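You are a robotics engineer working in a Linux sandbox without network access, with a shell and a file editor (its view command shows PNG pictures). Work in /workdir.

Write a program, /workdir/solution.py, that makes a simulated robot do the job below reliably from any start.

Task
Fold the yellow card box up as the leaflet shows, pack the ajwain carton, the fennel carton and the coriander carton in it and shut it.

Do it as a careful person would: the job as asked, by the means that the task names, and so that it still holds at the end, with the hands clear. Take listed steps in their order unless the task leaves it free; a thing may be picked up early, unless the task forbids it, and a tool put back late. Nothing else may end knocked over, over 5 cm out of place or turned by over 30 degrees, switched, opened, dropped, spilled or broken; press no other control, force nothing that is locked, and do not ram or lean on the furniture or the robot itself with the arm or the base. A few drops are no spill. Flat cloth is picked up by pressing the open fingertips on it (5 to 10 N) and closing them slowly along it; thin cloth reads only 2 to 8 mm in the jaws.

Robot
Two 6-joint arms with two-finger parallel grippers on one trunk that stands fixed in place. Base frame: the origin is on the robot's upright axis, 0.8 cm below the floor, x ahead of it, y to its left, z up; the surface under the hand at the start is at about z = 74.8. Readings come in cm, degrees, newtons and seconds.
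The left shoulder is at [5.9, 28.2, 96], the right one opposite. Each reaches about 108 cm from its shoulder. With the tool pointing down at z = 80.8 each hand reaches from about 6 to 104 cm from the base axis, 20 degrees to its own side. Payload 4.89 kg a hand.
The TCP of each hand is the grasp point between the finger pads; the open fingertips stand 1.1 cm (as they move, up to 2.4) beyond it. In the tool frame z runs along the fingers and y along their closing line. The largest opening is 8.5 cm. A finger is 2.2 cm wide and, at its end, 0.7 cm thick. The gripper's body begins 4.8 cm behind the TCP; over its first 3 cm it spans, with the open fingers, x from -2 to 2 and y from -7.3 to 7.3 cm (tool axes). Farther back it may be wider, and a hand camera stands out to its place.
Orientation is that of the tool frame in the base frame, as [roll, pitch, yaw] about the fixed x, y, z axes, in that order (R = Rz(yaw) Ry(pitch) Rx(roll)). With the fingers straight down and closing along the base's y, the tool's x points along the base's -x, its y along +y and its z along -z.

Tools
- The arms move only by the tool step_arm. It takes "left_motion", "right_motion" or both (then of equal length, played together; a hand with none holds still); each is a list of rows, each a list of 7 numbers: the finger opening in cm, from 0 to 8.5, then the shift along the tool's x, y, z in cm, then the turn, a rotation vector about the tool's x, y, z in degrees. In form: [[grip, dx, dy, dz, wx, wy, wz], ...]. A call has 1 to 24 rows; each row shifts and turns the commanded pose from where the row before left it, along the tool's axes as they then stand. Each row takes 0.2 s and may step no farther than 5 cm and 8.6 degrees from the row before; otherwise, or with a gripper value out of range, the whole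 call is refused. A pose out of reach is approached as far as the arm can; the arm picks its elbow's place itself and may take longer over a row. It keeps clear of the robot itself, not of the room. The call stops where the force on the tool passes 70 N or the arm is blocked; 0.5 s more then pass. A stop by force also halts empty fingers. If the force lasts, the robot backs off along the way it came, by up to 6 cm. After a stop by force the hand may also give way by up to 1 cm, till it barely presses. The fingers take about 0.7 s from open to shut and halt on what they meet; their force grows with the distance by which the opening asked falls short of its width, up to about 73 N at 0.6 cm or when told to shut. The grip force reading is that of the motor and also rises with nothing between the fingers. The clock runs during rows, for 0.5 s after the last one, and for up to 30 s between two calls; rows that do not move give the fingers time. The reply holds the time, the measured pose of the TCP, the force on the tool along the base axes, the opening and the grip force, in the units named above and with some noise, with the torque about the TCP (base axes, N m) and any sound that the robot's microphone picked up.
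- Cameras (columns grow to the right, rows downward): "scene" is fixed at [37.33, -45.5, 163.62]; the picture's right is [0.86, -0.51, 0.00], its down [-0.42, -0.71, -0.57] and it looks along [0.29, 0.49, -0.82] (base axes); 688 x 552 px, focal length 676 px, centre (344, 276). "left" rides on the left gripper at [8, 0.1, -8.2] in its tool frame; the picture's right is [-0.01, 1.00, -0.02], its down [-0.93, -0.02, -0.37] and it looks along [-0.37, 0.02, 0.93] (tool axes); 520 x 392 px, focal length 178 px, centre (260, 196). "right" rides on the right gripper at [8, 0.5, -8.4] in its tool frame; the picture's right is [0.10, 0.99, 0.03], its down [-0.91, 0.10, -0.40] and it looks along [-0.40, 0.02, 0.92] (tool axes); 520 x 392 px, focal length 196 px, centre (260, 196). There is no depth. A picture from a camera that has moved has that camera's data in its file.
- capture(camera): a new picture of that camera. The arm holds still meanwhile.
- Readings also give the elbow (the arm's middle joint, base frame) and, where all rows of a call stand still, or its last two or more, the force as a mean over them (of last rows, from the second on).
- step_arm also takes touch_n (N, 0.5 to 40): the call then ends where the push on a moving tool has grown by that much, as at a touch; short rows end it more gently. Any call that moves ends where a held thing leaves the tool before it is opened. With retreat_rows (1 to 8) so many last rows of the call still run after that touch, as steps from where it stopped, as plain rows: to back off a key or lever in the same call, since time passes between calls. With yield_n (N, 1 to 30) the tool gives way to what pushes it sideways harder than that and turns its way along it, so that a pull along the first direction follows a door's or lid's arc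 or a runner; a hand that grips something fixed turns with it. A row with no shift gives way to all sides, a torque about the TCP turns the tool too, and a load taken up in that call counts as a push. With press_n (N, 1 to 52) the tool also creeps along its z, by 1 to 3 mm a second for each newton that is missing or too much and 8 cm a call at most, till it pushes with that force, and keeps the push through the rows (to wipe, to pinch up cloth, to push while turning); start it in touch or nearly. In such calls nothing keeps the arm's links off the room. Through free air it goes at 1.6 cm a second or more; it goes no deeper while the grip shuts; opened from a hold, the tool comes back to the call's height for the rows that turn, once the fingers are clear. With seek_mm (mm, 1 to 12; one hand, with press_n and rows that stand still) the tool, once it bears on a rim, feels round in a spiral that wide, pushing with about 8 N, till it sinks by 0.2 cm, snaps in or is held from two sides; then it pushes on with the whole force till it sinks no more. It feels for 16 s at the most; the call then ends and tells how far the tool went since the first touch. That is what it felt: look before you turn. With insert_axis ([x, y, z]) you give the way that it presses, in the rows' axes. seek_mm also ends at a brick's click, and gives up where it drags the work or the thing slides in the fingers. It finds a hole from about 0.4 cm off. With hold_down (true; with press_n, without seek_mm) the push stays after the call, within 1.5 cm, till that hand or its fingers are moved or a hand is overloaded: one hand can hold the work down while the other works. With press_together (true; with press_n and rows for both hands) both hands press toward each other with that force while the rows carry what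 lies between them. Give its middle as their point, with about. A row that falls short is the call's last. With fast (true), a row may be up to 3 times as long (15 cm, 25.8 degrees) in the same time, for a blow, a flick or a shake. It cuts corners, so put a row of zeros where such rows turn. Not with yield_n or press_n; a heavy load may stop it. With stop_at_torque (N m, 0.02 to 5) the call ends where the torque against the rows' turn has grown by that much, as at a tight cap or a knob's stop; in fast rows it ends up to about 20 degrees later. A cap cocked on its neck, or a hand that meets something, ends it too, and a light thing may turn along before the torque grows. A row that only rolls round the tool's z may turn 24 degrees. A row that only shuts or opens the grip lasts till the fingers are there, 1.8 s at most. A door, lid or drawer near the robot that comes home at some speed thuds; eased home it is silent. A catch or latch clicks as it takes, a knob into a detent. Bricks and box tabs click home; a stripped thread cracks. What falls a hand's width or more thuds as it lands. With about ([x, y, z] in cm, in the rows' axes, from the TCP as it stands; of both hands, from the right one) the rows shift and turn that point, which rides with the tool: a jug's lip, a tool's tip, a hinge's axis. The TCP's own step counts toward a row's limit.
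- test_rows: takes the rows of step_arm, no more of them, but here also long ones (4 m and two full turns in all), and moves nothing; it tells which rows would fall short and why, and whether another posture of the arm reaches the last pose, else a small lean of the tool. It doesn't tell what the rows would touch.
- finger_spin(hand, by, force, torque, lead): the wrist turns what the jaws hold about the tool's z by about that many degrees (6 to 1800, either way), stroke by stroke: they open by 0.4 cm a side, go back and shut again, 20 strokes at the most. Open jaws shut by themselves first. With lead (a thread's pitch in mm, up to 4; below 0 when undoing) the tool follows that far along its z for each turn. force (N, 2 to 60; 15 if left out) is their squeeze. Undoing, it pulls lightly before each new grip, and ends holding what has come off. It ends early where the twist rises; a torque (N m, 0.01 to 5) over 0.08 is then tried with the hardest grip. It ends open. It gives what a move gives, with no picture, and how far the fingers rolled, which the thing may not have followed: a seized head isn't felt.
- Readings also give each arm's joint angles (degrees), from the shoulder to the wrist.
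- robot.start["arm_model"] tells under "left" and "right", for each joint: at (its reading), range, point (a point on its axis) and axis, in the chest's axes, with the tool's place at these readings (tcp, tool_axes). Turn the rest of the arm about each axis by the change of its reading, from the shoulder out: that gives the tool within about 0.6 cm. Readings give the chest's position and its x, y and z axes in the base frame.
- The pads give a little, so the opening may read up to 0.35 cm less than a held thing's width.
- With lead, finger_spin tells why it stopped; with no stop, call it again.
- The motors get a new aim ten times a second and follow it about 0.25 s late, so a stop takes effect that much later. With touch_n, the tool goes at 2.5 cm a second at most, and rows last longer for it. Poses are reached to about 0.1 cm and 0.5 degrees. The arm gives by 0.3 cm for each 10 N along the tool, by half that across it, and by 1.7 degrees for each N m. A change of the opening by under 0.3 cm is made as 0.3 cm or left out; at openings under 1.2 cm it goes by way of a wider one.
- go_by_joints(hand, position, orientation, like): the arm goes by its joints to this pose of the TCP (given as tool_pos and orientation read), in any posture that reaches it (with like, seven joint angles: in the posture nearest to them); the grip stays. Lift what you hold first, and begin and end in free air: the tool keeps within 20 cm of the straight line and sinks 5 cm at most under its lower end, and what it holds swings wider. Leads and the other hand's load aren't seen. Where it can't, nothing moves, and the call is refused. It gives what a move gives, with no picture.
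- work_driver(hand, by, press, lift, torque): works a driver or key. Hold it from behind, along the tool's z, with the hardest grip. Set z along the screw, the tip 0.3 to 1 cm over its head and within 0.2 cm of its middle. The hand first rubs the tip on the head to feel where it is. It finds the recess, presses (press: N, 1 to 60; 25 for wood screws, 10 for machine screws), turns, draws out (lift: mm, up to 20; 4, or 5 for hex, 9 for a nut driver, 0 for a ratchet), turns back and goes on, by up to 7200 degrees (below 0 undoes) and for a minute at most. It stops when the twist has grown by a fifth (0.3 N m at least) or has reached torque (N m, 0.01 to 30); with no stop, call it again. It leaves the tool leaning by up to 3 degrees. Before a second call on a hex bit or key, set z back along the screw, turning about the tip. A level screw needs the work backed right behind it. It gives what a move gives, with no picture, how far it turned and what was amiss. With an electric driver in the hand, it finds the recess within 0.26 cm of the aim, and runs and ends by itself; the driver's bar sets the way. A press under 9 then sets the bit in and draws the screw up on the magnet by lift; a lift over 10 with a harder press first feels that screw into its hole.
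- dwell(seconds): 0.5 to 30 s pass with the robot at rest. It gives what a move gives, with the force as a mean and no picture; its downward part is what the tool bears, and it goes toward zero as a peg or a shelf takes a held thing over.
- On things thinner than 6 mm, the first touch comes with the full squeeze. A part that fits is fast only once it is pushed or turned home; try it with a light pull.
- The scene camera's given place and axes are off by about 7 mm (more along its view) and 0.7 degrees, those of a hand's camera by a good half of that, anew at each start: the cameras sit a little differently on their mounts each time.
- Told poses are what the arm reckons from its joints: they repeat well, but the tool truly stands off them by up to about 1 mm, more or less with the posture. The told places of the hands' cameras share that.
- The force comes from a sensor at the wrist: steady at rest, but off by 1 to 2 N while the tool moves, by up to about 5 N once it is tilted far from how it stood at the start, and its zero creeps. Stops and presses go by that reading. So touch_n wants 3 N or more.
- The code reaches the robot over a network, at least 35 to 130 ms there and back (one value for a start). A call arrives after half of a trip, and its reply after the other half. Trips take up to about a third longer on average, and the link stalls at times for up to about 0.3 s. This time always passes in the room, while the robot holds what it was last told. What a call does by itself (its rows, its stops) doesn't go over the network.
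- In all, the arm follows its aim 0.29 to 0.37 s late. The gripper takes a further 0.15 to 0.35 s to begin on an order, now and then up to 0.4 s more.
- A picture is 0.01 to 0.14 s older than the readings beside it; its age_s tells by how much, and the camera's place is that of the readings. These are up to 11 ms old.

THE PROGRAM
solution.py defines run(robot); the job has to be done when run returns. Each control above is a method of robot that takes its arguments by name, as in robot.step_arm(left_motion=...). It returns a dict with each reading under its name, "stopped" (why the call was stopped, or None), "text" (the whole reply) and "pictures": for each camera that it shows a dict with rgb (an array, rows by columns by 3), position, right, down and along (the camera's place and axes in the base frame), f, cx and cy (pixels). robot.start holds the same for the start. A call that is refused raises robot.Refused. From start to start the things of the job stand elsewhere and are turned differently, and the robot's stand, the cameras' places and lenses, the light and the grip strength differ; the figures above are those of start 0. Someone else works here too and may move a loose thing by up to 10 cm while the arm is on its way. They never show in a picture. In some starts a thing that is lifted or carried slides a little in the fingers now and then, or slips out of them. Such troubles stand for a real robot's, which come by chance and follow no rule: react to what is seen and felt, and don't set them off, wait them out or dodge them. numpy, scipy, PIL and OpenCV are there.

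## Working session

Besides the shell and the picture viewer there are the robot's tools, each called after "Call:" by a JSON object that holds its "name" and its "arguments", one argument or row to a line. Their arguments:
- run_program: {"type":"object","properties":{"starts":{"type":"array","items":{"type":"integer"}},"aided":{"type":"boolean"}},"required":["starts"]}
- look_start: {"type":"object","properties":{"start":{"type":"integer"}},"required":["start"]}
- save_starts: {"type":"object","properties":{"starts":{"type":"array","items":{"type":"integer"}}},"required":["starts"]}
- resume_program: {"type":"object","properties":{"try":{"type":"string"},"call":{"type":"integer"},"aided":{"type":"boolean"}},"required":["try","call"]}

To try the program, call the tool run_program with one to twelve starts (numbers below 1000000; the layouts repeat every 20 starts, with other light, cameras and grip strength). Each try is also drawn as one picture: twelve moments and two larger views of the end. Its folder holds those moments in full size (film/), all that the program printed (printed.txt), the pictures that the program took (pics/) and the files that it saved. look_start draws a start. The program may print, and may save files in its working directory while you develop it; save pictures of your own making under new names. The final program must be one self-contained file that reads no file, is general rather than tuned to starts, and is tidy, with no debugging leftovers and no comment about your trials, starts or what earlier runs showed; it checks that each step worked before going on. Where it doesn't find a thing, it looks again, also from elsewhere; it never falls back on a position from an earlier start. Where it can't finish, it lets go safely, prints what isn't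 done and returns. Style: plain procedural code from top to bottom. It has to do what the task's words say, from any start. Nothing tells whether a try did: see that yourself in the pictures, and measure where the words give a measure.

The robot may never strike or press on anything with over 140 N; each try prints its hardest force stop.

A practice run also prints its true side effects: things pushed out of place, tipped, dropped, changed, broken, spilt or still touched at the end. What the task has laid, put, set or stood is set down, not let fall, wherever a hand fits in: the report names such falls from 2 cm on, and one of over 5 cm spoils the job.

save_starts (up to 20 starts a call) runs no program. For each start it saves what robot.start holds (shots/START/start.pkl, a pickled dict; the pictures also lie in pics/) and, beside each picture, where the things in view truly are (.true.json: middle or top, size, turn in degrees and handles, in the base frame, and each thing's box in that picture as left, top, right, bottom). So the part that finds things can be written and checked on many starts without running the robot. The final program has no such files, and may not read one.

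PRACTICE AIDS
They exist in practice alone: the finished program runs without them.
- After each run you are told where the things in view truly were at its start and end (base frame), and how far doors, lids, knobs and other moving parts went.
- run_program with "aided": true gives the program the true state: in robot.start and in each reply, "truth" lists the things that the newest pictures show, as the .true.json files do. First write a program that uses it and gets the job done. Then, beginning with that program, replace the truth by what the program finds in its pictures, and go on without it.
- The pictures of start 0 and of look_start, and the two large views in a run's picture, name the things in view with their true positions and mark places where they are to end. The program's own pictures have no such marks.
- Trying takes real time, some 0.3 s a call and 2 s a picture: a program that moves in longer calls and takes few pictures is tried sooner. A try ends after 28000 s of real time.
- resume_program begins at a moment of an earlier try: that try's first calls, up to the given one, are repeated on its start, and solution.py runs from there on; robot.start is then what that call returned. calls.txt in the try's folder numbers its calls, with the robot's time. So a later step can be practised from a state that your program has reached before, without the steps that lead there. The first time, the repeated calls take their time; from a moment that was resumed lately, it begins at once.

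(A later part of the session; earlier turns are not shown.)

```bash
cd /workdir && cat fin && ./fin && cp solution.py sol_b.py && wc solution.py && python -c "import ast;ast.parse(open('solution.py').read())" && grep -n "DEV\|truth\|open(\|imwrite\|\.save(" solution.py
```

```text
#!/usr/bin/env python3
# builds the final solution.py
import py_compile,re
s=''.join(open(f'/workdir/dev/{f}.py').read() for f in 'mvps')
s='\n'.join(l for l in s.split('\n') if not l.rstrip().endswith('# DEV'))
open('/workdir/solution.py','w').write(s); py_compile.compile('/workdir/solution.py',doraise=True)
print(len(s.split('\n')),'lines; longest',max(map(len,s.split('\n'))))
for n in re.findall(r'^def (\w+)',s,re.M):
    if len(re.findall(rf'\b{n}\b',s))<2 and n!='run': print('unused',n)
for n in 'log rep grab sounds note scan skip failed finish truth'.split():
    if re.search(rf'\b{n}\(',s.replace('np.log','')): print('DEV left',n)
1516 lines; longest 146
 1515 10132 73710 solution.py
```

Call:
{"name": "run_program", "arguments": {
  "starts": [140,141,142,144,145,146,148,149,151,153,156,158],
  "aided": false
}}

```text
start 140: the program ran to its end; ended at 616 s after 320 calls; force stops 0; side effects: none; picture: runs/075_start140/film.png
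truly, at the start (base frame, cm): yellow card box middle [68.0, 10.9, 74.9], turned -12.0 degrees; ajwain carton middle [63.7, -15.2, 75.9], turned 126.0 degrees; yellow card box inside top [68.0, 11.0, 75.1], turned -12.0 degrees; fennel carton middle [72.9, -29.4, 75.9], turned 29.0 degrees; coriander carton middle [61.8, -26.1, 75.9], turned -106.0 degrees; yellow card box left side middle [56.7, 13.3, 74.9], turned to 0.0 degrees (shut 90.0, open 0.0); yellow card box left front ear middle [54.3, 2.3, 74.9], turned to -0.0 degrees (shut 90.0, open 0.0); yellow card box left back ear middle [59.0, 24.1, 74.9], turned to 0.0 degrees (shut 90.0, open 0.0); yellow card box front wall middle [65.7, 0.0, 74.9], turned to -0.0 degrees (shut 90.0, open 0.0); yellow card box wall top middle [65.1, -2.6, 74.9], turned to -0.0 degrees (shut 90.0, open 0.0); yellow card box back wall middle [70.3, 21.7, 74.9], turned to -0.0 degrees (shut 90.0, open 0.0); yellow card box inner wall middle [64.5, -5.3, 74.9], turned to 0.0 degrees (shut 90.0, open 0.0); yellow card box left lid wing middle [62.2, 34.5, 74.9], turned to 0.0 degrees (shut 90.0, open 0.0); yellow card box right side middle [79.3, 8.5, 74.9], turned to 0.0 degrees (shut 90.0, open 0.0); yellow card box lid middle [72.5, 32.0, 74.9], turned to 0.0 degrees (shut 90.0, open 0.0); yellow card box right front ear middle [76.9, -2.5, 74.9], turned to -0.0 degrees (shut 90.0, open 0.0)
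truly, at the end (base frame, cm): yellow card box inside top [67.8, 12.5, 75.1], turned 5.0 degrees; yellow card box back wall middle [67.0, 21.0, 77.3], turned to 87.4 degrees (shut 90.0, open 0.0); yellow card box lid middle [67.7, 13.0, 79.6], turned to 93.5 degrees (shut 90.0, open 0.0); yellow card box left lid wing middle [59.1, 11.9, 77.7], turned to 89.3 degrees (shut 90.0, open 0.0); yellow card box left side middle [58.7, 11.5, 77.3], turned to 89.5 degrees (shut 90.0, open 0.0); yellow card box right side middle [76.9, 13.1, 77.3], turned to 90.2 degrees (shut 90.0, open 0.0); yellow card box wall top middle [68.6, 4.0, 79.7], turned to 88.9 degrees (shut 90.0, open 0.0)
truly, parts that move: yellow card box left side turns from 90 (shut) to 0 (open) degrees: 0 at the start, 0 to 135 on the way, 89.5 at the end; yellow card box left front ear turns from 90 (shut) to 0 (open) degrees: -0 at the start, -1.4 to 136.7 on the way, 89.6 at the end; yellow card box left back ear turns from 90 (shut) to 0 (open) degrees: 0 at the start, -1.4 to 135.2 on the way, 89.4 at the end; yellow card box front wall turns from 90 (shut) to 0 (open) degrees: -0 at the start, -0 to 95.9 on the way, 89.4 at the end; yellow card box wall top turns from 90 (shut) to 0 (open) degrees: -0 at the start, -0 to 98.5 on the way, 88.9 at the end; yellow card box back wall turns from 90 (shut) to 0 (open) degrees: -0 at the start, -0.1 to 90.5 on the way, 87.4 at the end; yellow card box inner wall turns from 90 (shut) to 0 (open) degrees: 0 at the start, -1.5 to 105 on the way, 90.3 at the end; yellow card box left lid wing turns from 90 (shut) to 0 (open) degrees: 0 at the start, -0.6 to 151.4 on the way, 89.3 at the end
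The box is folded, packed and shut.

start 141: the program ran to its end; ended at 602 s after 299 calls; force stops 0; side effects: none; picture: runs/075_start141/film.png
truly, at the start (base frame, cm): yellow card box middle [62.5, 1.1, 73.2], turned -3.0 degrees; ajwain carton middle [60.8, -36.1, 74.1], turned -145.0 degrees; yellow card box inside top [62.5, 1.3, 73.4], turned -3.0 degrees; fennel carton middle [51.7, -32.6, 74.1], turned 45.0 degrees; coriander carton middle [75.1, -25.5, 74.1], turned 135.0 degrees; yellow card box left side middle [51.0, 1.8, 73.2], turned to 0.0 degrees (shut 90.0, open 0.0); yellow card box left back ear middle [51.6, 12.8, 73.2], turned to 0.0 degrees (shut 90.0, open 0.0); yellow card box back wall middle [63.2, 12.1, 73.2], turned to -0.0 degrees (shut 90.0, open 0.0); yellow card box left front ear middle [50.3, -9.5, 73.2], turned to -0.0 degrees (shut 90.0, open 0.0); yellow card box front wall middle [61.9, -10.0, 73.2], turned to -0.0 degrees (shut 90.0, open 0.0); yellow card box wall top middle [61.7, -12.7, 73.2], turned to -0.0 degrees (shut 90.0, open 0.0); yellow card box right side middle [74.0, 0.4, 73.2], turned to 0.0 degrees (shut 90.0, open 0.0); yellow card box inner wall middle [61.5, -15.4, 73.2], turned to 0.0 degrees (shut 90.0, open 0.0); yellow card box right back ear middle [74.7, 11.4, 73.2], turned to 0.0 degrees (shut 90.0, open 0.0); yellow card box right front ear middle [73.4, -10.8, 73.2], turned to -0.0 degrees (shut 90.0, open 0.0); yellow card box left lid wing middle [53.2, 23.6, 73.2], turned to 0.0 degrees (shut 90.0, open 0.0)
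truly, at the end (base frame, cm): yellow card box back wall middle [63.9, 13.0, 75.6], turned to 87.2 degrees (shut 90.0, open 0.0); yellow card box lid middle [63.5, 4.9, 78.2], turned to 91.5 degrees (shut 90.0, open 0.0); yellow card box wall top middle [63.1, -4.1, 78.0], turned to 89.0 degrees (shut 90.0, open 0.0); yellow card box left lid wing middle [54.8, 5.0, 76.4], turned to 89.0 degrees (shut 90.0, open 0.0); yellow card box left side middle [54.3, 4.6, 75.6], turned to 89.5 degrees (shut 90.0, open 0.0)
truly, parts that move: yellow card box left side turns from 90 (shut) to 0 (open) degrees: 0 at the start, 0 to 136.8 on the way, 89.5 at the end; yellow card box left back ear turns from 90 (shut) to 0 (open) degrees: 0 at the start, -4.7 to 137.7 on the way, 89.4 at the end; yellow card box back wall turns from 90 (shut) to 0 (open) degrees: -0 at the start, -0.6 to 90.5 on the way, 87.2 at the end; yellow card box left front ear turns from 90 (shut) to 0 (open) degrees: -0 at the start, -4.7 to 136.4 on the way, 89.6 at the end; yellow card box front wall turns from 90 (shut) to 0 (open) degrees: -0 at the start, -0 to 96.3 on the way, 89.4 at the end; yellow card box wall top turns from 90 (shut) to 0 (open) degrees: -0 at the start, -0 to 98.4 on the way, 89 at the end; yellow card box right side turns from 90 (shut) to 0 (open) degrees: 0 at the start, 0 to 135.7 on the way, 91.4 at the end; yellow card box inner wall turns from 90 (shut) to 0 (open) degrees: 0 at the start, 0 to 102.2 on the way, 90.1 at the end
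The box is folded, packed and shut.

start 142: the program ran to its end; ended at 671 s after 370 calls; force stops 0; side effects: none; picture: runs/075_start142/film.png
truly, at the start (base frame, cm): yellow card box middle [67.1, 8.4, 74.1], turned 5.0 degrees; ajwain carton middle [85.9, -13.4, 75.1], turned -97.0 degrees; yellow card box inside top [67.0, 8.5, 74.3], turned 5.0 degrees; fennel carton middle [56.3, -16.0, 75.1], turned -95.0 degrees; coriander carton middle [71.3, -16.1, 75.1], turned -121.0 degrees; yellow card box lid middle [65.4, 29.9, 74.1], turned to 0.0 degrees (shut 90.0, open 0.0); yellow card box back wall middle [66.2, 19.4, 74.1], turned to -0.0 degrees (shut 90.0, open 0.0); yellow card box left lid wing middle [54.8, 29.4, 74.1], turned to 0.0 degrees (shut 90.0, open 0.0); yellow card box left back ear middle [54.7, 18.5, 74.1], turned to 0.0 degrees (shut 90.0, open 0.0); yellow card box lid flap middle [64.6, 40.0, 74.1], turned to 0.0 degrees (shut 90.0, open 0.0); yellow card box right lid wing middle [75.9, 31.1, 74.1], turned to 0.0 degrees (shut 90.0, open 0.0); yellow card box right back ear middle [77.7, 20.3, 74.1], turned to 0.0 degrees (shut 90.0, open 0.0); yellow card box left side middle [55.5, 7.5, 74.1], turned to 0.0 degrees (shut 90.0, open 0.0); yellow card box right side middle [78.6, 9.3, 74.1], turned to 0.0 degrees (shut 90.0, open 0.0); yellow card box left front ear middle [56.4, -3.7, 74.1], turned to -0.0 degrees (shut 90.0, open 0.0); yellow card box inner wall middle [68.4, -8.1, 74.1], turned to 0.0 degrees (shut 90.0, open 0.0)
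truly, at the end (base frame, cm): yellow card box back wall middle [65.7, 18.7, 76.5], turned to 87.2 degrees (shut 90.0, open 0.0); yellow card box lid middle [66.2, 10.6, 79.2], turned to 90.7 degrees (shut 90.0, open 0.0); yellow card box left lid wing middle [57.5, 9.7, 77.4], turned to 89.5 degrees (shut 90.0, open 0.0); yellow card box left side middle [57.1, 9.3, 76.5], turned to 89.9 degrees (shut 90.0, open 0.0); yellow card box right side middle [75.3, 10.5, 76.5], turned to 91.5 degrees (shut 90.0, open 0.0)
truly, parts that move: yellow card box lid turns from 90 (shut) to 0 (open) degrees: 0 at the start, -1.2 to 90.7 on the way, 90.7 at the end; yellow card box back wall turns from 90 (shut) to 0 (open) degrees: -0 at the start, -0.2 to 90.5 on the way, 87.2 at the end; yellow card box left lid wing turns from 90 (shut) to 0 (open) degrees: 0 at the start, 0 to 151.5 on the way, 89.5 at the end; yellow card box left back ear turns from 90 (shut) to 0 (open) degrees: 0 at the start, -2.2 to 138.7 on the way, 89.4 at the end; yellow card box lid flap turns from 90 (shut) to 0 (open) degrees: 0 at the start, -35.5 to 108.8 on the way, 88.5 at the end; yellow card box right lid wing turns from 90 (shut) to 0 (open) degrees: 0 at the start, 0 to 152.4 on the way, 89.7 at the end; yellow card box right back ear turns from 90 (shut) to 0 (open) degrees: 0 at the start, -4.9 to 136.3 on the way, 89.5 at the end; yellow card box left side turns from 90 (shut) to 0 (open) degrees: 0 at the start, 0 to 135.5 on the way, 89.9 at the end
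The box is folded, packed and shut.

start 144: the program ran to its end; ended at 718 s after 393 calls; force stops 0; side effects: none; picture: runs/075_start144/film.png
truly, at the start (base frame, cm): yellow card box middle [65.1, 18.0, 74.5], turned 57.0 degrees; ajwain carton middle [53.3, -6.6, 75.6], turned 34.0 degrees; yellow card box inside top [65.0, 18.1, 74.7], turned 57.0 degrees; fennel carton middle [70.8, -9.4, 75.6], turned 157.0 degrees; coriander carton middle [53.0, -27.7, 75.6], turned 162.0 degrees; yellow card box back wall middle [55.8, 24.0, 74.5], turned to -0.0 degrees (shut 90.0, open 0.0); yellow card box right back ear middle [62.2, 33.7, 74.5], turned to 0.0 degrees (shut 90.0, open 0.0); yellow card box right side middle [71.4, 27.7, 74.5], turned to -0.0 degrees (shut 90.0, open 0.0); yellow card box lid middle [47.0, 29.8, 74.5], turned to -0.0 degrees (shut 90.0, open 0.0); yellow card box right lid wing middle [52.5, 38.8, 74.5], turned to 0.0 degrees (shut 90.0, open 0.0); yellow card box left back ear middle [49.6, 14.3, 74.5], turned to 0.0 degrees (shut 90.0, open 0.0); yellow card box left side middle [58.8, 8.3, 74.5], turned to 0.0 degrees (shut 90.0, open 0.0); yellow card box front wall middle [74.4, 12.0, 74.5], turned to -0.0 degrees (shut 90.0, open 0.0); yellow card box left lid wing middle [41.0, 21.1, 74.5], turned to 0.0 degrees (shut 90.0, open 0.0); yellow card box right front ear middle [80.8, 21.6, 74.5], turned to -0.0 degrees (shut 90.0, open 0.0); yellow card box wall top middle [76.7, 10.5, 74.5], turned to -0.0 degrees (shut 90.0, open 0.0)
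truly, at the end (base frame, cm): yellow card box back wall middle [61.3, 29.9, 77.0], turned to 87.3 degrees (shut 90.0, open 0.0); yellow card box lid middle [61.6, 21.8, 79.3], turned to 92.6 degrees (shut 90.0, open 0.0); yellow card box left lid wing middle [52.8, 21.2, 77.5], turned to 88.4 degrees (shut 90.0, open 0.0); yellow card box left side middle [52.5, 20.8, 77.0], turned to 89.9 degrees (shut 90.0, open 0.0); yellow card box right side middle [70.7, 21.4, 77.0], turned to 90.1 degrees (shut 90.0, open 0.0); yellow card box wall top middle [61.9, 12.8, 79.4], turned to 85.4 degrees (shut 90.0, open 0.0); yellow card box lid flap middle [61.9, 13.6, 77.4], turned to 86.9 degrees (shut 90.0, open 0.0); yellow card box inner wall middle [61.9, 13.2, 77.0], turned to 93.7 degrees (shut 90.0, open 0.0); yellow card box front wall middle [61.9, 12.5, 77.0], turned to 89.4 degrees (shut 90.0, open 0.0)
truly, parts that move: yellow card box back wall turns from 90 (shut) to 0 (open) degrees: -0 at the start, -0 to 90.5 on the way, 87.3 at the end; yellow card box right back ear turns from 90 (shut) to 0 (open) degrees: 0 at the start, -2 to 137 on the way, 89.4 at the end; yellow card box right side turns from 90 (shut) to 0 (open) degrees: -0 at the start, -0 to 135.4 on the way, 90.1 at the end; yellow card box lid turns from 90 (shut) to 0 (open) degrees: -0 at the start, -2.1 to 92.6 on the way, 92.6 at the end; yellow card box right lid wing turns from 90 (shut) to 0 (open) degrees: 0 at the start, 0 to 152.3 on the way, 89.1 at the end; yellow card box left back ear turns from 90 (shut) to 0 (open) degrees: 0 at the start, -4 to 136.3 on the way, 89.4 at the end; yellow card box left side turns from 90 (shut) to 0 (open) degrees: 0 at the start, 0 to 136.5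 on the way, 89.9 at the end; yellow card box front wall turns from 90 (shut) to 0 (open) degrees: -0 at the start, -0 to 96.3 on the way, 89.4 at the end
The box is folded, packed and shut.

start 145: the program ran to its end; ended at 699 s after 385 calls; force stops 0; side effects: none; picture: runs/075_start145/film.png
truly, at the start (base frame, cm): yellow card box middle [65.2, 32.6, 73.3], turned -7.0 degrees; ajwain carton middle [54.1, 7.3, 74.2], turned -105.0 degrees; yellow card box inside top [65.2, 32.7, 73.4], turned -7.0 degrees; fennel carton middle [59.1, -6.4, 74.2], turned 87.0 degrees; coriander carton middle [87.5, -0.8, 74.2], turned -56.0 degrees; yellow card box left side middle [53.7, 34.0, 73.3], turned to 0.0 degrees (shut 90.0, open 0.0); yellow card box left back ear middle [55.1, 45.0, 73.3], turned to 0.0 degrees (shut 90.0, open 0.0); yellow card box left front ear middle [52.3, 22.9, 73.3], turned to -0.0 degrees (shut 90.0, open 0.0); yellow card box back wall middle [66.6, 43.5, 73.3], turned to -0.0 degrees (shut 90.0, open 0.0); yellow card box left lid wing middle [57.5, 55.7, 73.3], turned to 0.0 degrees (shut 90.0, open 0.0); yellow card box front wall middle [63.7, 21.6, 73.3], turned to -0.0 degrees (shut 90.0, open 0.0); yellow card box wall top middle [63.4, 18.9, 73.3], turned to -0.0 degrees (shut 90.0, open 0.0); yellow card box inner wall middle [63.1, 16.2, 73.3], turned to 0.0 degrees (shut 90.0, open 0.0); yellow card box lid middle [67.9, 54.0, 73.3], turned to 0.0 degrees (shut 90.0, open 0.0); yellow card box right side middle [76.6, 31.1, 73.3], turned to 0.0 degrees (shut 90.0, open 0.0); yellow card box right back ear middle [78.0, 42.0, 73.3], turned to 0.0 degrees (shut 90.0, open 0.0)
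truly, at the end (base frame, cm): yellow card box back wall middle [62.6, 27.9, 75.7], turned to 87.1 degrees (shut 90.0, open 0.0); yellow card box lid middle [62.7, 19.9, 78.4], turned to 90.4 degrees (shut 90.0, open 0.0); yellow card box left lid wing middle [53.9, 19.4, 76.6], turned to 88.2 degrees (shut 90.0, open 0.0); yellow card box left side middle [53.5, 19.1, 75.7], turned to 89.8 degrees (shut 90.0, open 0.0); yellow card box right side middle [71.8, 19.3, 75.7], turned to 90.0 degrees (shut 90.0, open 0.0); yellow card box wall top middle [62.8, 10.8, 78.1], turned to 88.6 degrees (shut 90.0, open 0.0); yellow card box lid flap middle [62.8, 11.7, 76.8], turned to 88.7 degrees (shut 90.0, open 0.0); yellow card box front wall middle [62.8, 10.5, 75.7], turned to 89.4 degrees (shut 90.0, open 0.0); leaflet middle [96.0, 45.1, 86.4], turned -81.0 degrees
truly, parts that move: yellow card box left side turns from 90 (shut) to 0 (open) degrees: 0 at the start, 0 to 136.3 on the way, 89.8 at the end; yellow card box left back ear turns from 90 (shut) to 0 (open) degrees: 0 at the start, -3.8 to 137.8 on the way, 89.4 at the end; yellow card box left front ear turns from 90 (shut) to 0 (open) degrees: -0 at the start, -3.8 to 137.4 on the way, 89.6 at the end; yellow card box back wall turns from 90 (shut) to 0 (open) degrees: -0 at the start, -0.7 to 90.5 on the way, 87.1 at the end; yellow card box left lid wing turns from 90 (shut) to 0 (open) degrees: 0 at the start, 0 to 150.7 on the way, 88.2 at the end; yellow card box front wall turns from 90 (shut) to 0 (open) degrees: -0 at the start, -0 to 95.9 on the way, 89.4 at the end; yellow card box wall top turns from 90 (shut) to 0 (open) degrees: -0 at the start, -0 to 98.7 on the way, 88.6 at the end; yellow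 card box inner wall turns from 90 (shut) to 0 (open) degrees: 0 at the start, 0 to 107.2 on the way, 90.6 at the end
The box is folded, packed and shut.

start 146: the program ran to its end; ended at 606 s after 321 calls; force stops 0; side effects: none; picture: runs/075_start146/film.png
truly, at the start (base frame, cm): yellow card box middle [66.5, 5.5, 74.7], turned -4.0 degrees; ajwain carton middle [66.1, -24.1, 75.7], turned -17.0 degrees; yellow card box inside top [66.6, 5.7, 74.9], turned -4.0 degrees; fennel carton middle [48.3, -14.8, 75.7], turned -10.0 degrees; coriander carton middle [76.2, -17.1, 75.7], turned 58.0 degrees; yellow card box left back ear middle [55.9, 17.4, 74.7], turned to 0.0 degrees (shut 90.0, open 0.0); yellow card box back wall middle [67.4, 16.6, 74.7], turned to -0.0 degrees (shut 90.0, open 0.0); yellow card box left lid wing middle [57.7, 28.2, 74.7], turned to 0.0 degrees (shut 90.0, open 0.0); yellow card box left side middle [55.0, 6.4, 74.7], turned to 0.0 degrees (shut 90.0, open 0.0); yellow card box lid middle [68.2, 27.1, 74.7], turned to 0.0 degrees (shut 90.0, open 0.0); yellow card box inner wall middle [65.3, -10.9, 74.7], turned to 0.0 degrees (shut 90.0, open 0.0); yellow card box right back ear middle [78.9, 15.6, 74.7], turned to 0.0 degrees (shut 90.0, open 0.0); yellow card box right lid wing middle [78.7, 26.6, 74.7], turned to 0.0 degrees (shut 90.0, open 0.0); yellow card box lid flap middle [69.0, 37.2, 74.7], turned to 0.0 degrees (shut 90.0, open 0.0); yellow card box wall top middle [65.5, -8.3, 74.7], turned to -0.0 degrees (shut 90.0, open 0.0); yellow card box right side middle [78.1, 4.6, 74.7], turned to 0.0 degrees (shut 90.0, open 0.0)
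truly, at the end (base frame, cm): yellow card box inside top [62.8, 11.5, 74.9], turned 0.0 degrees; yellow card box left back ear middle [56.4, 19.7, 77.1], turned to 89.4 degrees (shut 90.0, open 0.0); yellow card box back wall middle [62.9, 20.1, 77.1], turned to 87.3 degrees (shut 90.0, open 0.0); yellow card box lid middle [62.8, 12.1, 79.5], turned to 92.7 degrees (shut 90.0, open 0.0); yellow card box left lid wing middle [54.1, 11.8, 77.6], turned to 89.4 degrees (shut 90.0, open 0.0); yellow card box left side middle [53.6, 11.4, 77.1], turned to 89.8 degrees (shut 90.0, open 0.0); yellow card box right side middle [71.9, 11.3, 77.1], turned to 91.0 degrees (shut 90.0, open 0.0); yellow card box wall top middle [62.8, 3.0, 79.5], turned to 89.8 degrees (shut 90.0, open 0.0)
truly, parts that move: yellow card box left back ear turns from 90 (shut) to 0 (open) degrees: 0 at the start, -3.6 to 137.3 on the way, 89.4 at the end; yellow card box back wall turns from 90 (shut) to 0 (open) degrees: -0 at the start, -0.6 to 90.5 on the way, 87.3 at the end; yellow card box left lid wing turns from 90 (shut) to 0 (open) degrees: 0 at the start, -0.1 to 151.7 on the way, 89.4 at the end; yellow card box left side turns from 90 (shut) to 0 (open) degrees: 0 at the start, 0 to 136.3 on the way, 89.8 at the end; yellow card box lid turns from 90 (shut) to 0 (open) degrees: 0 at the start, -2.5 to 92.7 on the way, 92.7 at the end; yellow card box inner wall turns from 90 (shut) to 0 (open) degrees: 0 at the start, 0 to 103.8 on the way, 89.4 at the end; yellow card box right back ear turns from 90 (shut) to 0 (open) degrees: 0 at the start, -2.5 to 136.5 on the way, 89.5 at the end; yellow card box right lid wing turns from 90 (shut) to 0 (open) degrees: 0 at the start, 0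 to 151.8 on the way, 89.2 at the end
The box is folded, packed and shut.

start 148: the program ran to its end; ended at 2277 s after 1823 calls; force stops 0; side effects: none; picture: runs/075_start148/film.png
truly, at the start (base frame, cm): yellow card box middle [57.6, 18.3, 73.7], turned 58.0 degrees; ajwain carton middle [72.4, -4.1, 74.8], turned 128.0 degrees; yellow card box inside top [57.5, 18.4, 73.9], turned 58.0 degrees; fennel carton middle [55.9, -20.1, 74.8], turned -97.0 degrees; coriander carton middle [58.6, -6.3, 74.8], turned -120.0 degrees; yellow card box right side middle [63.7, 28.1, 73.7], turned to 0.0 degrees (shut 90.0, open 0.0); yellow card box right back ear middle [54.3, 33.9, 73.7], turned to 0.0 degrees (shut 90.0, open 0.0); yellow card box right front ear middle [73.3, 22.2, 73.7], turned to -0.0 degrees (shut 90.0, open 0.0); leaflet middle [93.5, 34.9, 86.8], turned -89.0 degrees; yellow card box right lid wing middle [44.5, 38.8, 73.7], turned to 0.0 degrees (shut 90.0, open 0.0); yellow card box back wall middle [48.2, 24.1, 73.7], turned to -0.0 degrees (shut 90.0, open 0.0); yellow card box front wall middle [67.1, 12.5, 73.7], turned to -0.0 degrees (shut 90.0, open 0.0); yellow card box wall top middle [69.4, 11.0, 73.7], turned to -0.0 degrees (shut 90.0, open 0.0); yellow card box left front ear middle [61.1, 2.6, 73.7], turned to -0.0 degrees (shut 90.0, open 0.0); yellow card box lid middle [39.2, 29.6, 73.7], turned to -0.0 degrees (shut 90.0, open 0.0); yellow card box inner wall middle [71.7, 9.6, 73.7], turned to -0.0 degrees (shut 90.0, open 0.0)
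truly, at the end (base frame, cm): yellow card box middle [43.6, 34.8, 73.7], turned 15.0 degrees; ajwain carton middle [65.6, -25.0, 74.8], turned 11.0 degrees; yellow card box inside top [43.5, 35.0, 73.9], turned 15.0 degrees; fennel carton middle [53.4, -16.1, 74.8], turned -169.0 degrees; coriander carton middle [66.3, -15.2, 74.8], turned -169.0 degrees; yellow card box right side middle [54.7, 37.8, 73.7], turned to -0.0 degrees (shut 90.0, open 0.0); yellow card box right front ear middle [57.6, 26.9, 73.7], turned to 0.0 degrees (shut 90.0, open 0.0); yellow card box right back ear middle [51.9, 48.4, 73.7], turned to 0.0 degrees (shut 90.0, open 0.0); yellow card box front wall middle [46.4, 24.1, 73.7], turned to 0.0 degrees (shut 90.0, open 0.0); yellow card box back wall middle [40.7, 45.5, 73.7], turned to -0.0 degrees (shut 90.0, open 0.0); yellow card box wall top middle [47.1, 21.4, 73.7], turned to -0.0 degrees (shut 90.0, open 0.0); yellow card box inner wall middle [47.8, 18.8, 73.7], turned to -0.0 degrees (shut 90.0, open 0.0); yellow card box right lid wing middle [48.1, 58.7, 73.7], turned to 0.0 degrees (shut 90.0, open 0.0); yellow card box left side middle [32.4, 31.8, 73.7], turned to -0.2 degrees (shut 90.0, open 0.0); yellow card box lid middle [38.0, 55.7, 73.7], turned to 0.0 degrees (shut 90.0, open 0.0); leaflet middle [93.5, 34.9, 86.8], turned -89.0 degrees
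truly, parts that move: yellow card box right side turns from 90 (shut) to 0 (open) degrees: 0 at the start, 0 to 0 on the way, -0 at the end; yellow card box right back ear turns from 90 (shut) to 0 (open) degrees: 0 at the start, 0 to 0 on the way, 0 at the end; yellow card box right front ear turns from 90 (shut) to 0 (open) degrees: -0 at the start, -0 to -0 on the way, 0 at the end; yellow card box right lid wing turns from 90 (shut) to 0 (open) degrees: 0 at the start, 0 to 0 on the way, 0 at the end; yellow card box back wall turns from 90 (shut) to 0 (open) degrees: -0 at the start, -0.2 to -0 on the way, -0 at the end; yellow card box front wall turns from 90 (shut) to 0 (open) degrees: -0 at the start, -0.1 to -0 on the way, 0 at the end; yellow card box wall top turns from 90 (shut) to 0 (open) degrees: -0 at the start, -0 to -0 on the way, -0 at the end; yellow card box left front ear turns from 90 (shut) to 0 (open) degrees: -0 at the start, -0 to -0 on the way, 0 at the end
While trying to bring the blank within reach: the blank could not be brought within reach.
While trying to bring the blank within reach: the blank could not be brought within reach.
While trying to bring the blank within reach: the blank could not be brought within reach.
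While trying to bring the blank within reach: the blank could not be brought within reach.
Not done: bring the blank within reach, fold the sides, fold the ears, fold the front wall, fold the back wall, fold the wings and the flap, pack the cartons, shut the lid.

start 149: the program ran to its end; ended at 1086 s after 681 calls; force stops 0; side effects: none; picture: runs/075_start149/film.png
truly, at the start (base frame, cm): yellow card box middle [74.2, 10.8, 73.7], turned -10.0 degrees; ajwain carton middle [58.4, -15.4, 74.6], turned -170.0 degrees; yellow card box inside top [74.2, 11.0, 73.9], turned -10.0 degrees; fennel carton middle [83.8, -26.9, 74.6], turned -15.0 degrees; coriander carton middle [66.8, -30.4, 74.6], turned 61.0 degrees; yellow card box left side middle [62.8, 12.8, 73.7], turned to 0.0 degrees (shut 90.0, open 0.0); yellow card box left back ear middle [64.8, 23.7, 73.7], turned to 0.0 degrees (shut 90.0, open 0.0); yellow card box left front ear middle [60.9, 1.8, 73.7], turned to -0.0 degrees (shut 90.0, open 0.0); yellow card box left lid wing middle [67.6, 34.3, 73.7], turned to 0.0 degrees (shut 90.0, open 0.0); yellow card box back wall middle [76.1, 21.7, 73.7], turned to -0.0 degrees (shut 90.0, open 0.0); yellow card box front wall middle [72.3, -0.1, 73.7], turned to -0.0 degrees (shut 90.0, open 0.0); yellow card box lid middle [78.0, 32.1, 73.7], turned to 0.0 degrees (shut 90.0, open 0.0); yellow card box wall top middle [71.8, -2.8, 73.7], turned to -0.0 degrees (shut 90.0, open 0.0); yellow card box inner wall middle [71.3, -5.4, 73.7], turned to 0.0 degrees (shut 90.0, open 0.0)
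truly, at the end (base frame, cm): yellow card box middle [69.0, 2.1, 73.7], turned 5.0 degrees; ajwain carton middle [76.1, -35.0, 76.7], turned -176.0 degrees; yellow card box inside top [69.0, 2.3, 73.9], turned 5.0 degrees; fennel carton middle [83.8, -26.9, 74.6], turned -15.0 degrees; coriander carton middle [72.8, -37.3, 74.6], turned 63.0 degrees; yellow card box lid flap middle [66.8, 27.2, 88.7], turned to 55.2 degrees (shut 90.0, open 0.0); yellow card box left lid wing middle [58.7, 19.3, 83.4], turned to 88.9 degrees (shut 90.0, open 0.0); yellow card box lid middle [67.3, 20.9, 81.7], turned to -0.0 degrees (shut 90.0, open 0.0); yellow card box right lid wing middle [76.1, 20.8, 83.4], turned to 89.6 degrees (shut 90.0, open 0.0); yellow card box left back ear middle [61.8, 10.1, 76.1], turned to 85.0 degrees (shut 90.0, open 0.0); yellow card box back wall middle [68.0, 12.6, 75.2], turned to 38.1 degrees (shut 90.0, open 0.0); yellow card box right back ear middle [74.7, 11.2, 76.1], turned to 85.3 degrees (shut 90.0, open 0.0); yellow card box wall top middle [69.7, -6.2, 78.5], turned to 88.9 degrees (shut 90.0, open 0.0); yellow card box front wall middle [69.7, -6.5, 76.1], turned to 89.4 degrees (shut 90.0, open 0.0)
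truly, parts that move: yellow card box left side turns from 90 (shut) to 0 (open) degrees: 0 at the start, 0 to 135.8 on the way, 89.3 at the end; yellow card box left back ear turns from 90 (shut) to 0 (open) degrees: 0 at the start, -2.7 to 139.3 on the way, 85 at the end; yellow card box left front ear turns from 90 (shut) to 0 (open) degrees: -0 at the start, -2.7 to 137.5 on the way, 89.6 at the end; yellow card box left lid wing turns from 90 (shut) to 0 (open) degrees: 0 at the start, 0 to 150.6 on the way, 88.9 at the end; yellow card box back wall turns from 90 (shut) to 0 (open) degrees: -0 at the start, -0.4 to 87.1 on the way, 38.1 at the end; yellow card box front wall turns from 90 (shut) to 0 (open) degrees: -0 at the start, -0 to 96.9 on the way, 89.4 at the end; yellow card box lid turns from 90 (shut) to 0 (open) degrees: 0 at the start, -1.2 to 5.9 on the way, -0 at the end; yellow card box wall top turns from 90 (shut) to 0 (open) degrees: -0 at the start, -0 to 98.8 on the way, 88.9 at the end
While trying to bring the blank within reach: the ajwain carton could not be put aside.
While trying to pack the cartons: the ajwain carton could not be set down in its place.
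While trying to pack the cartons: the ajwain carton could not be set down in its place.
While trying to pack the cartons: the ajwain carton could not be set down in its place.
While trying to pack the cartons: the ajwain carton could not be set down in its place.
Not done: pack the cartons, shut the lid.

start 151: the program ran to its end; ended at 2343 s after 2011 calls; force stops 0; side effects: none; picture: runs/075_start151/film.png
truly, at the start (base frame, cm): yellow card box middle [60.5, 13.1, 74.9], turned -177.0 degrees; ajwain carton middle [77.3, -26.3, 76.0], turned 26.0 degrees; yellow card box inside top [60.5, 12.9, 75.1], turned -177.0 degrees; fennel carton middle [56.8, -31.1, 76.0], turned -112.0 degrees; coriander carton middle [41.3, -34.1, 76.0], turned -66.0 degrees; yellow card box back wall middle [61.2, 2.0, 74.9], turned to -0.0 degrees (shut 90.0, open 0.0); yellow card box left side middle [72.0, 13.8, 74.9], turned to 0.0 degrees (shut 90.0, open 0.0); yellow card box right side middle [48.9, 12.4, 74.9], turned to 0.0 degrees (shut 90.0, open 0.0); yellow card box front wall middle [59.8, 24.1, 74.9], turned to -0.0 degrees (shut 90.0, open 0.0); yellow card box left back ear middle [72.7, 2.8, 74.9], turned to 0.0 degrees (shut 90.0, open 0.0); yellow card box right back ear middle [49.6, 1.4, 74.9], turned to 0.0 degrees (shut 90.0, open 0.0); yellow card box wall top middle [59.7, 26.8, 74.9], turned to -0.0 degrees (shut 90.0, open 0.0); yellow card box left front ear middle [71.3, 25.0, 74.9], turned to -0.0 degrees (shut 90.0, open 0.0); yellow card box right front ear middle [48.3, 23.6, 74.9], turned to -0.0 degrees (shut 90.0, open 0.0); yellow card box inner wall middle [59.5, 29.5, 74.9], turned to 0.0 degrees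 (shut 90.0, open 0.0); yellow card box lid middle [61.8, -8.5, 74.9], turned to 0.0 degrees (shut 90.0, open 0.0)
truly, at the end (base frame, cm): yellow card box middle [37.3, 16.8, 74.9], turned -51.0 degrees; ajwain carton middle [77.3, -26.3, 76.0], turned 26.0 degrees; yellow card box inside top [37.4, 16.9, 75.1], turned -51.0 degrees; fennel carton middle [56.8, -31.1, 76.0], turned -112.0 degrees; coriander carton middle [47.8, -27.9, 76.0], turned 172.0 degrees; yellow card box lid flap middle [62.0, 36.7, 74.9], turned to 0.0 degrees (shut 90.0, open 0.0); yellow card box lid middle [54.1, 30.4, 74.9], turned to 0.0 degrees (shut 90.0, open 0.0); yellow card box left lid wing middle [47.7, 38.8, 74.9], turned to 0.0 degrees (shut 90.0, open 0.0); yellow card box right lid wing middle [61.0, 22.4, 74.9], turned to -0.0 degrees (shut 90.0, open 0.0); yellow card box back wall middle [45.9, 23.7, 74.9], turned to -0.0 degrees (shut 90.0, open 0.0); yellow card box left back ear middle [38.6, 32.7, 74.9], turned to 0.0 degrees (shut 90.0, open 0.0); yellow card box right back ear middle [53.1, 14.7, 74.9], turned to 0.0 degrees (shut 90.0, open 0.0); yellow card box left side middle [30.0, 25.8, 74.9], turned to -0.0 degrees (shut 90.0, open 0.0)
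truly, parts that move: yellow card box back wall turns from 90 (shut) to 0 (open) degrees: -0 at the start, -0 to -0 on the way, -0 at the end; yellow card box left side turns from 90 (shut) to 0 (open) degrees: 0 at the start, 0 to 0 on the way, -0 at the end; yellow card box right side turns from 90 (shut) to 0 (open) degrees: 0 at the start, 0 to 0 on the way, 0 at the end; yellow card box front wall turns from 90 (shut) to 0 (open) degrees: -0 at the start, -0 to -0 on the way, -0 at the end; yellow card box left back ear turns from 90 (shut) to 0 (open) degrees: 0 at the start, 0 to 0 on the way, 0 at the end; yellow card box right back ear turns from 90 (shut) to 0 (open) degrees: 0 at the start, 0 to 0 on the way, 0 at the end; yellow card box wall top turns from 90 (shut) to 0 (open) degrees: -0 at the start, -0 to -0 on the way, 0 at the end; yellow card box left front ear turns from 90 (shut) to 0 (open) degrees: -0 at the start, -0 to -0 on the way, 0 at the end
While trying to bring the blank within reach: the blank could not be brought within reach.
While trying to bring the blank within reach: the blank could not be brought within reach.
While trying to bring the blank within reach: the blank could not be brought within reach.
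While trying to bring the blank within reach: the blank could not be brought within reach.
Not done: bring the blank within reach, fold the sides, fold the ears, fold the front wall, fold the back wall, fold the wings and the flap, pack the cartons, shut the lid.

start 153: the program ran to its end; ended at 690 s after 390 calls; force stops 0; side effects: none; picture: runs/075_start153/film.png
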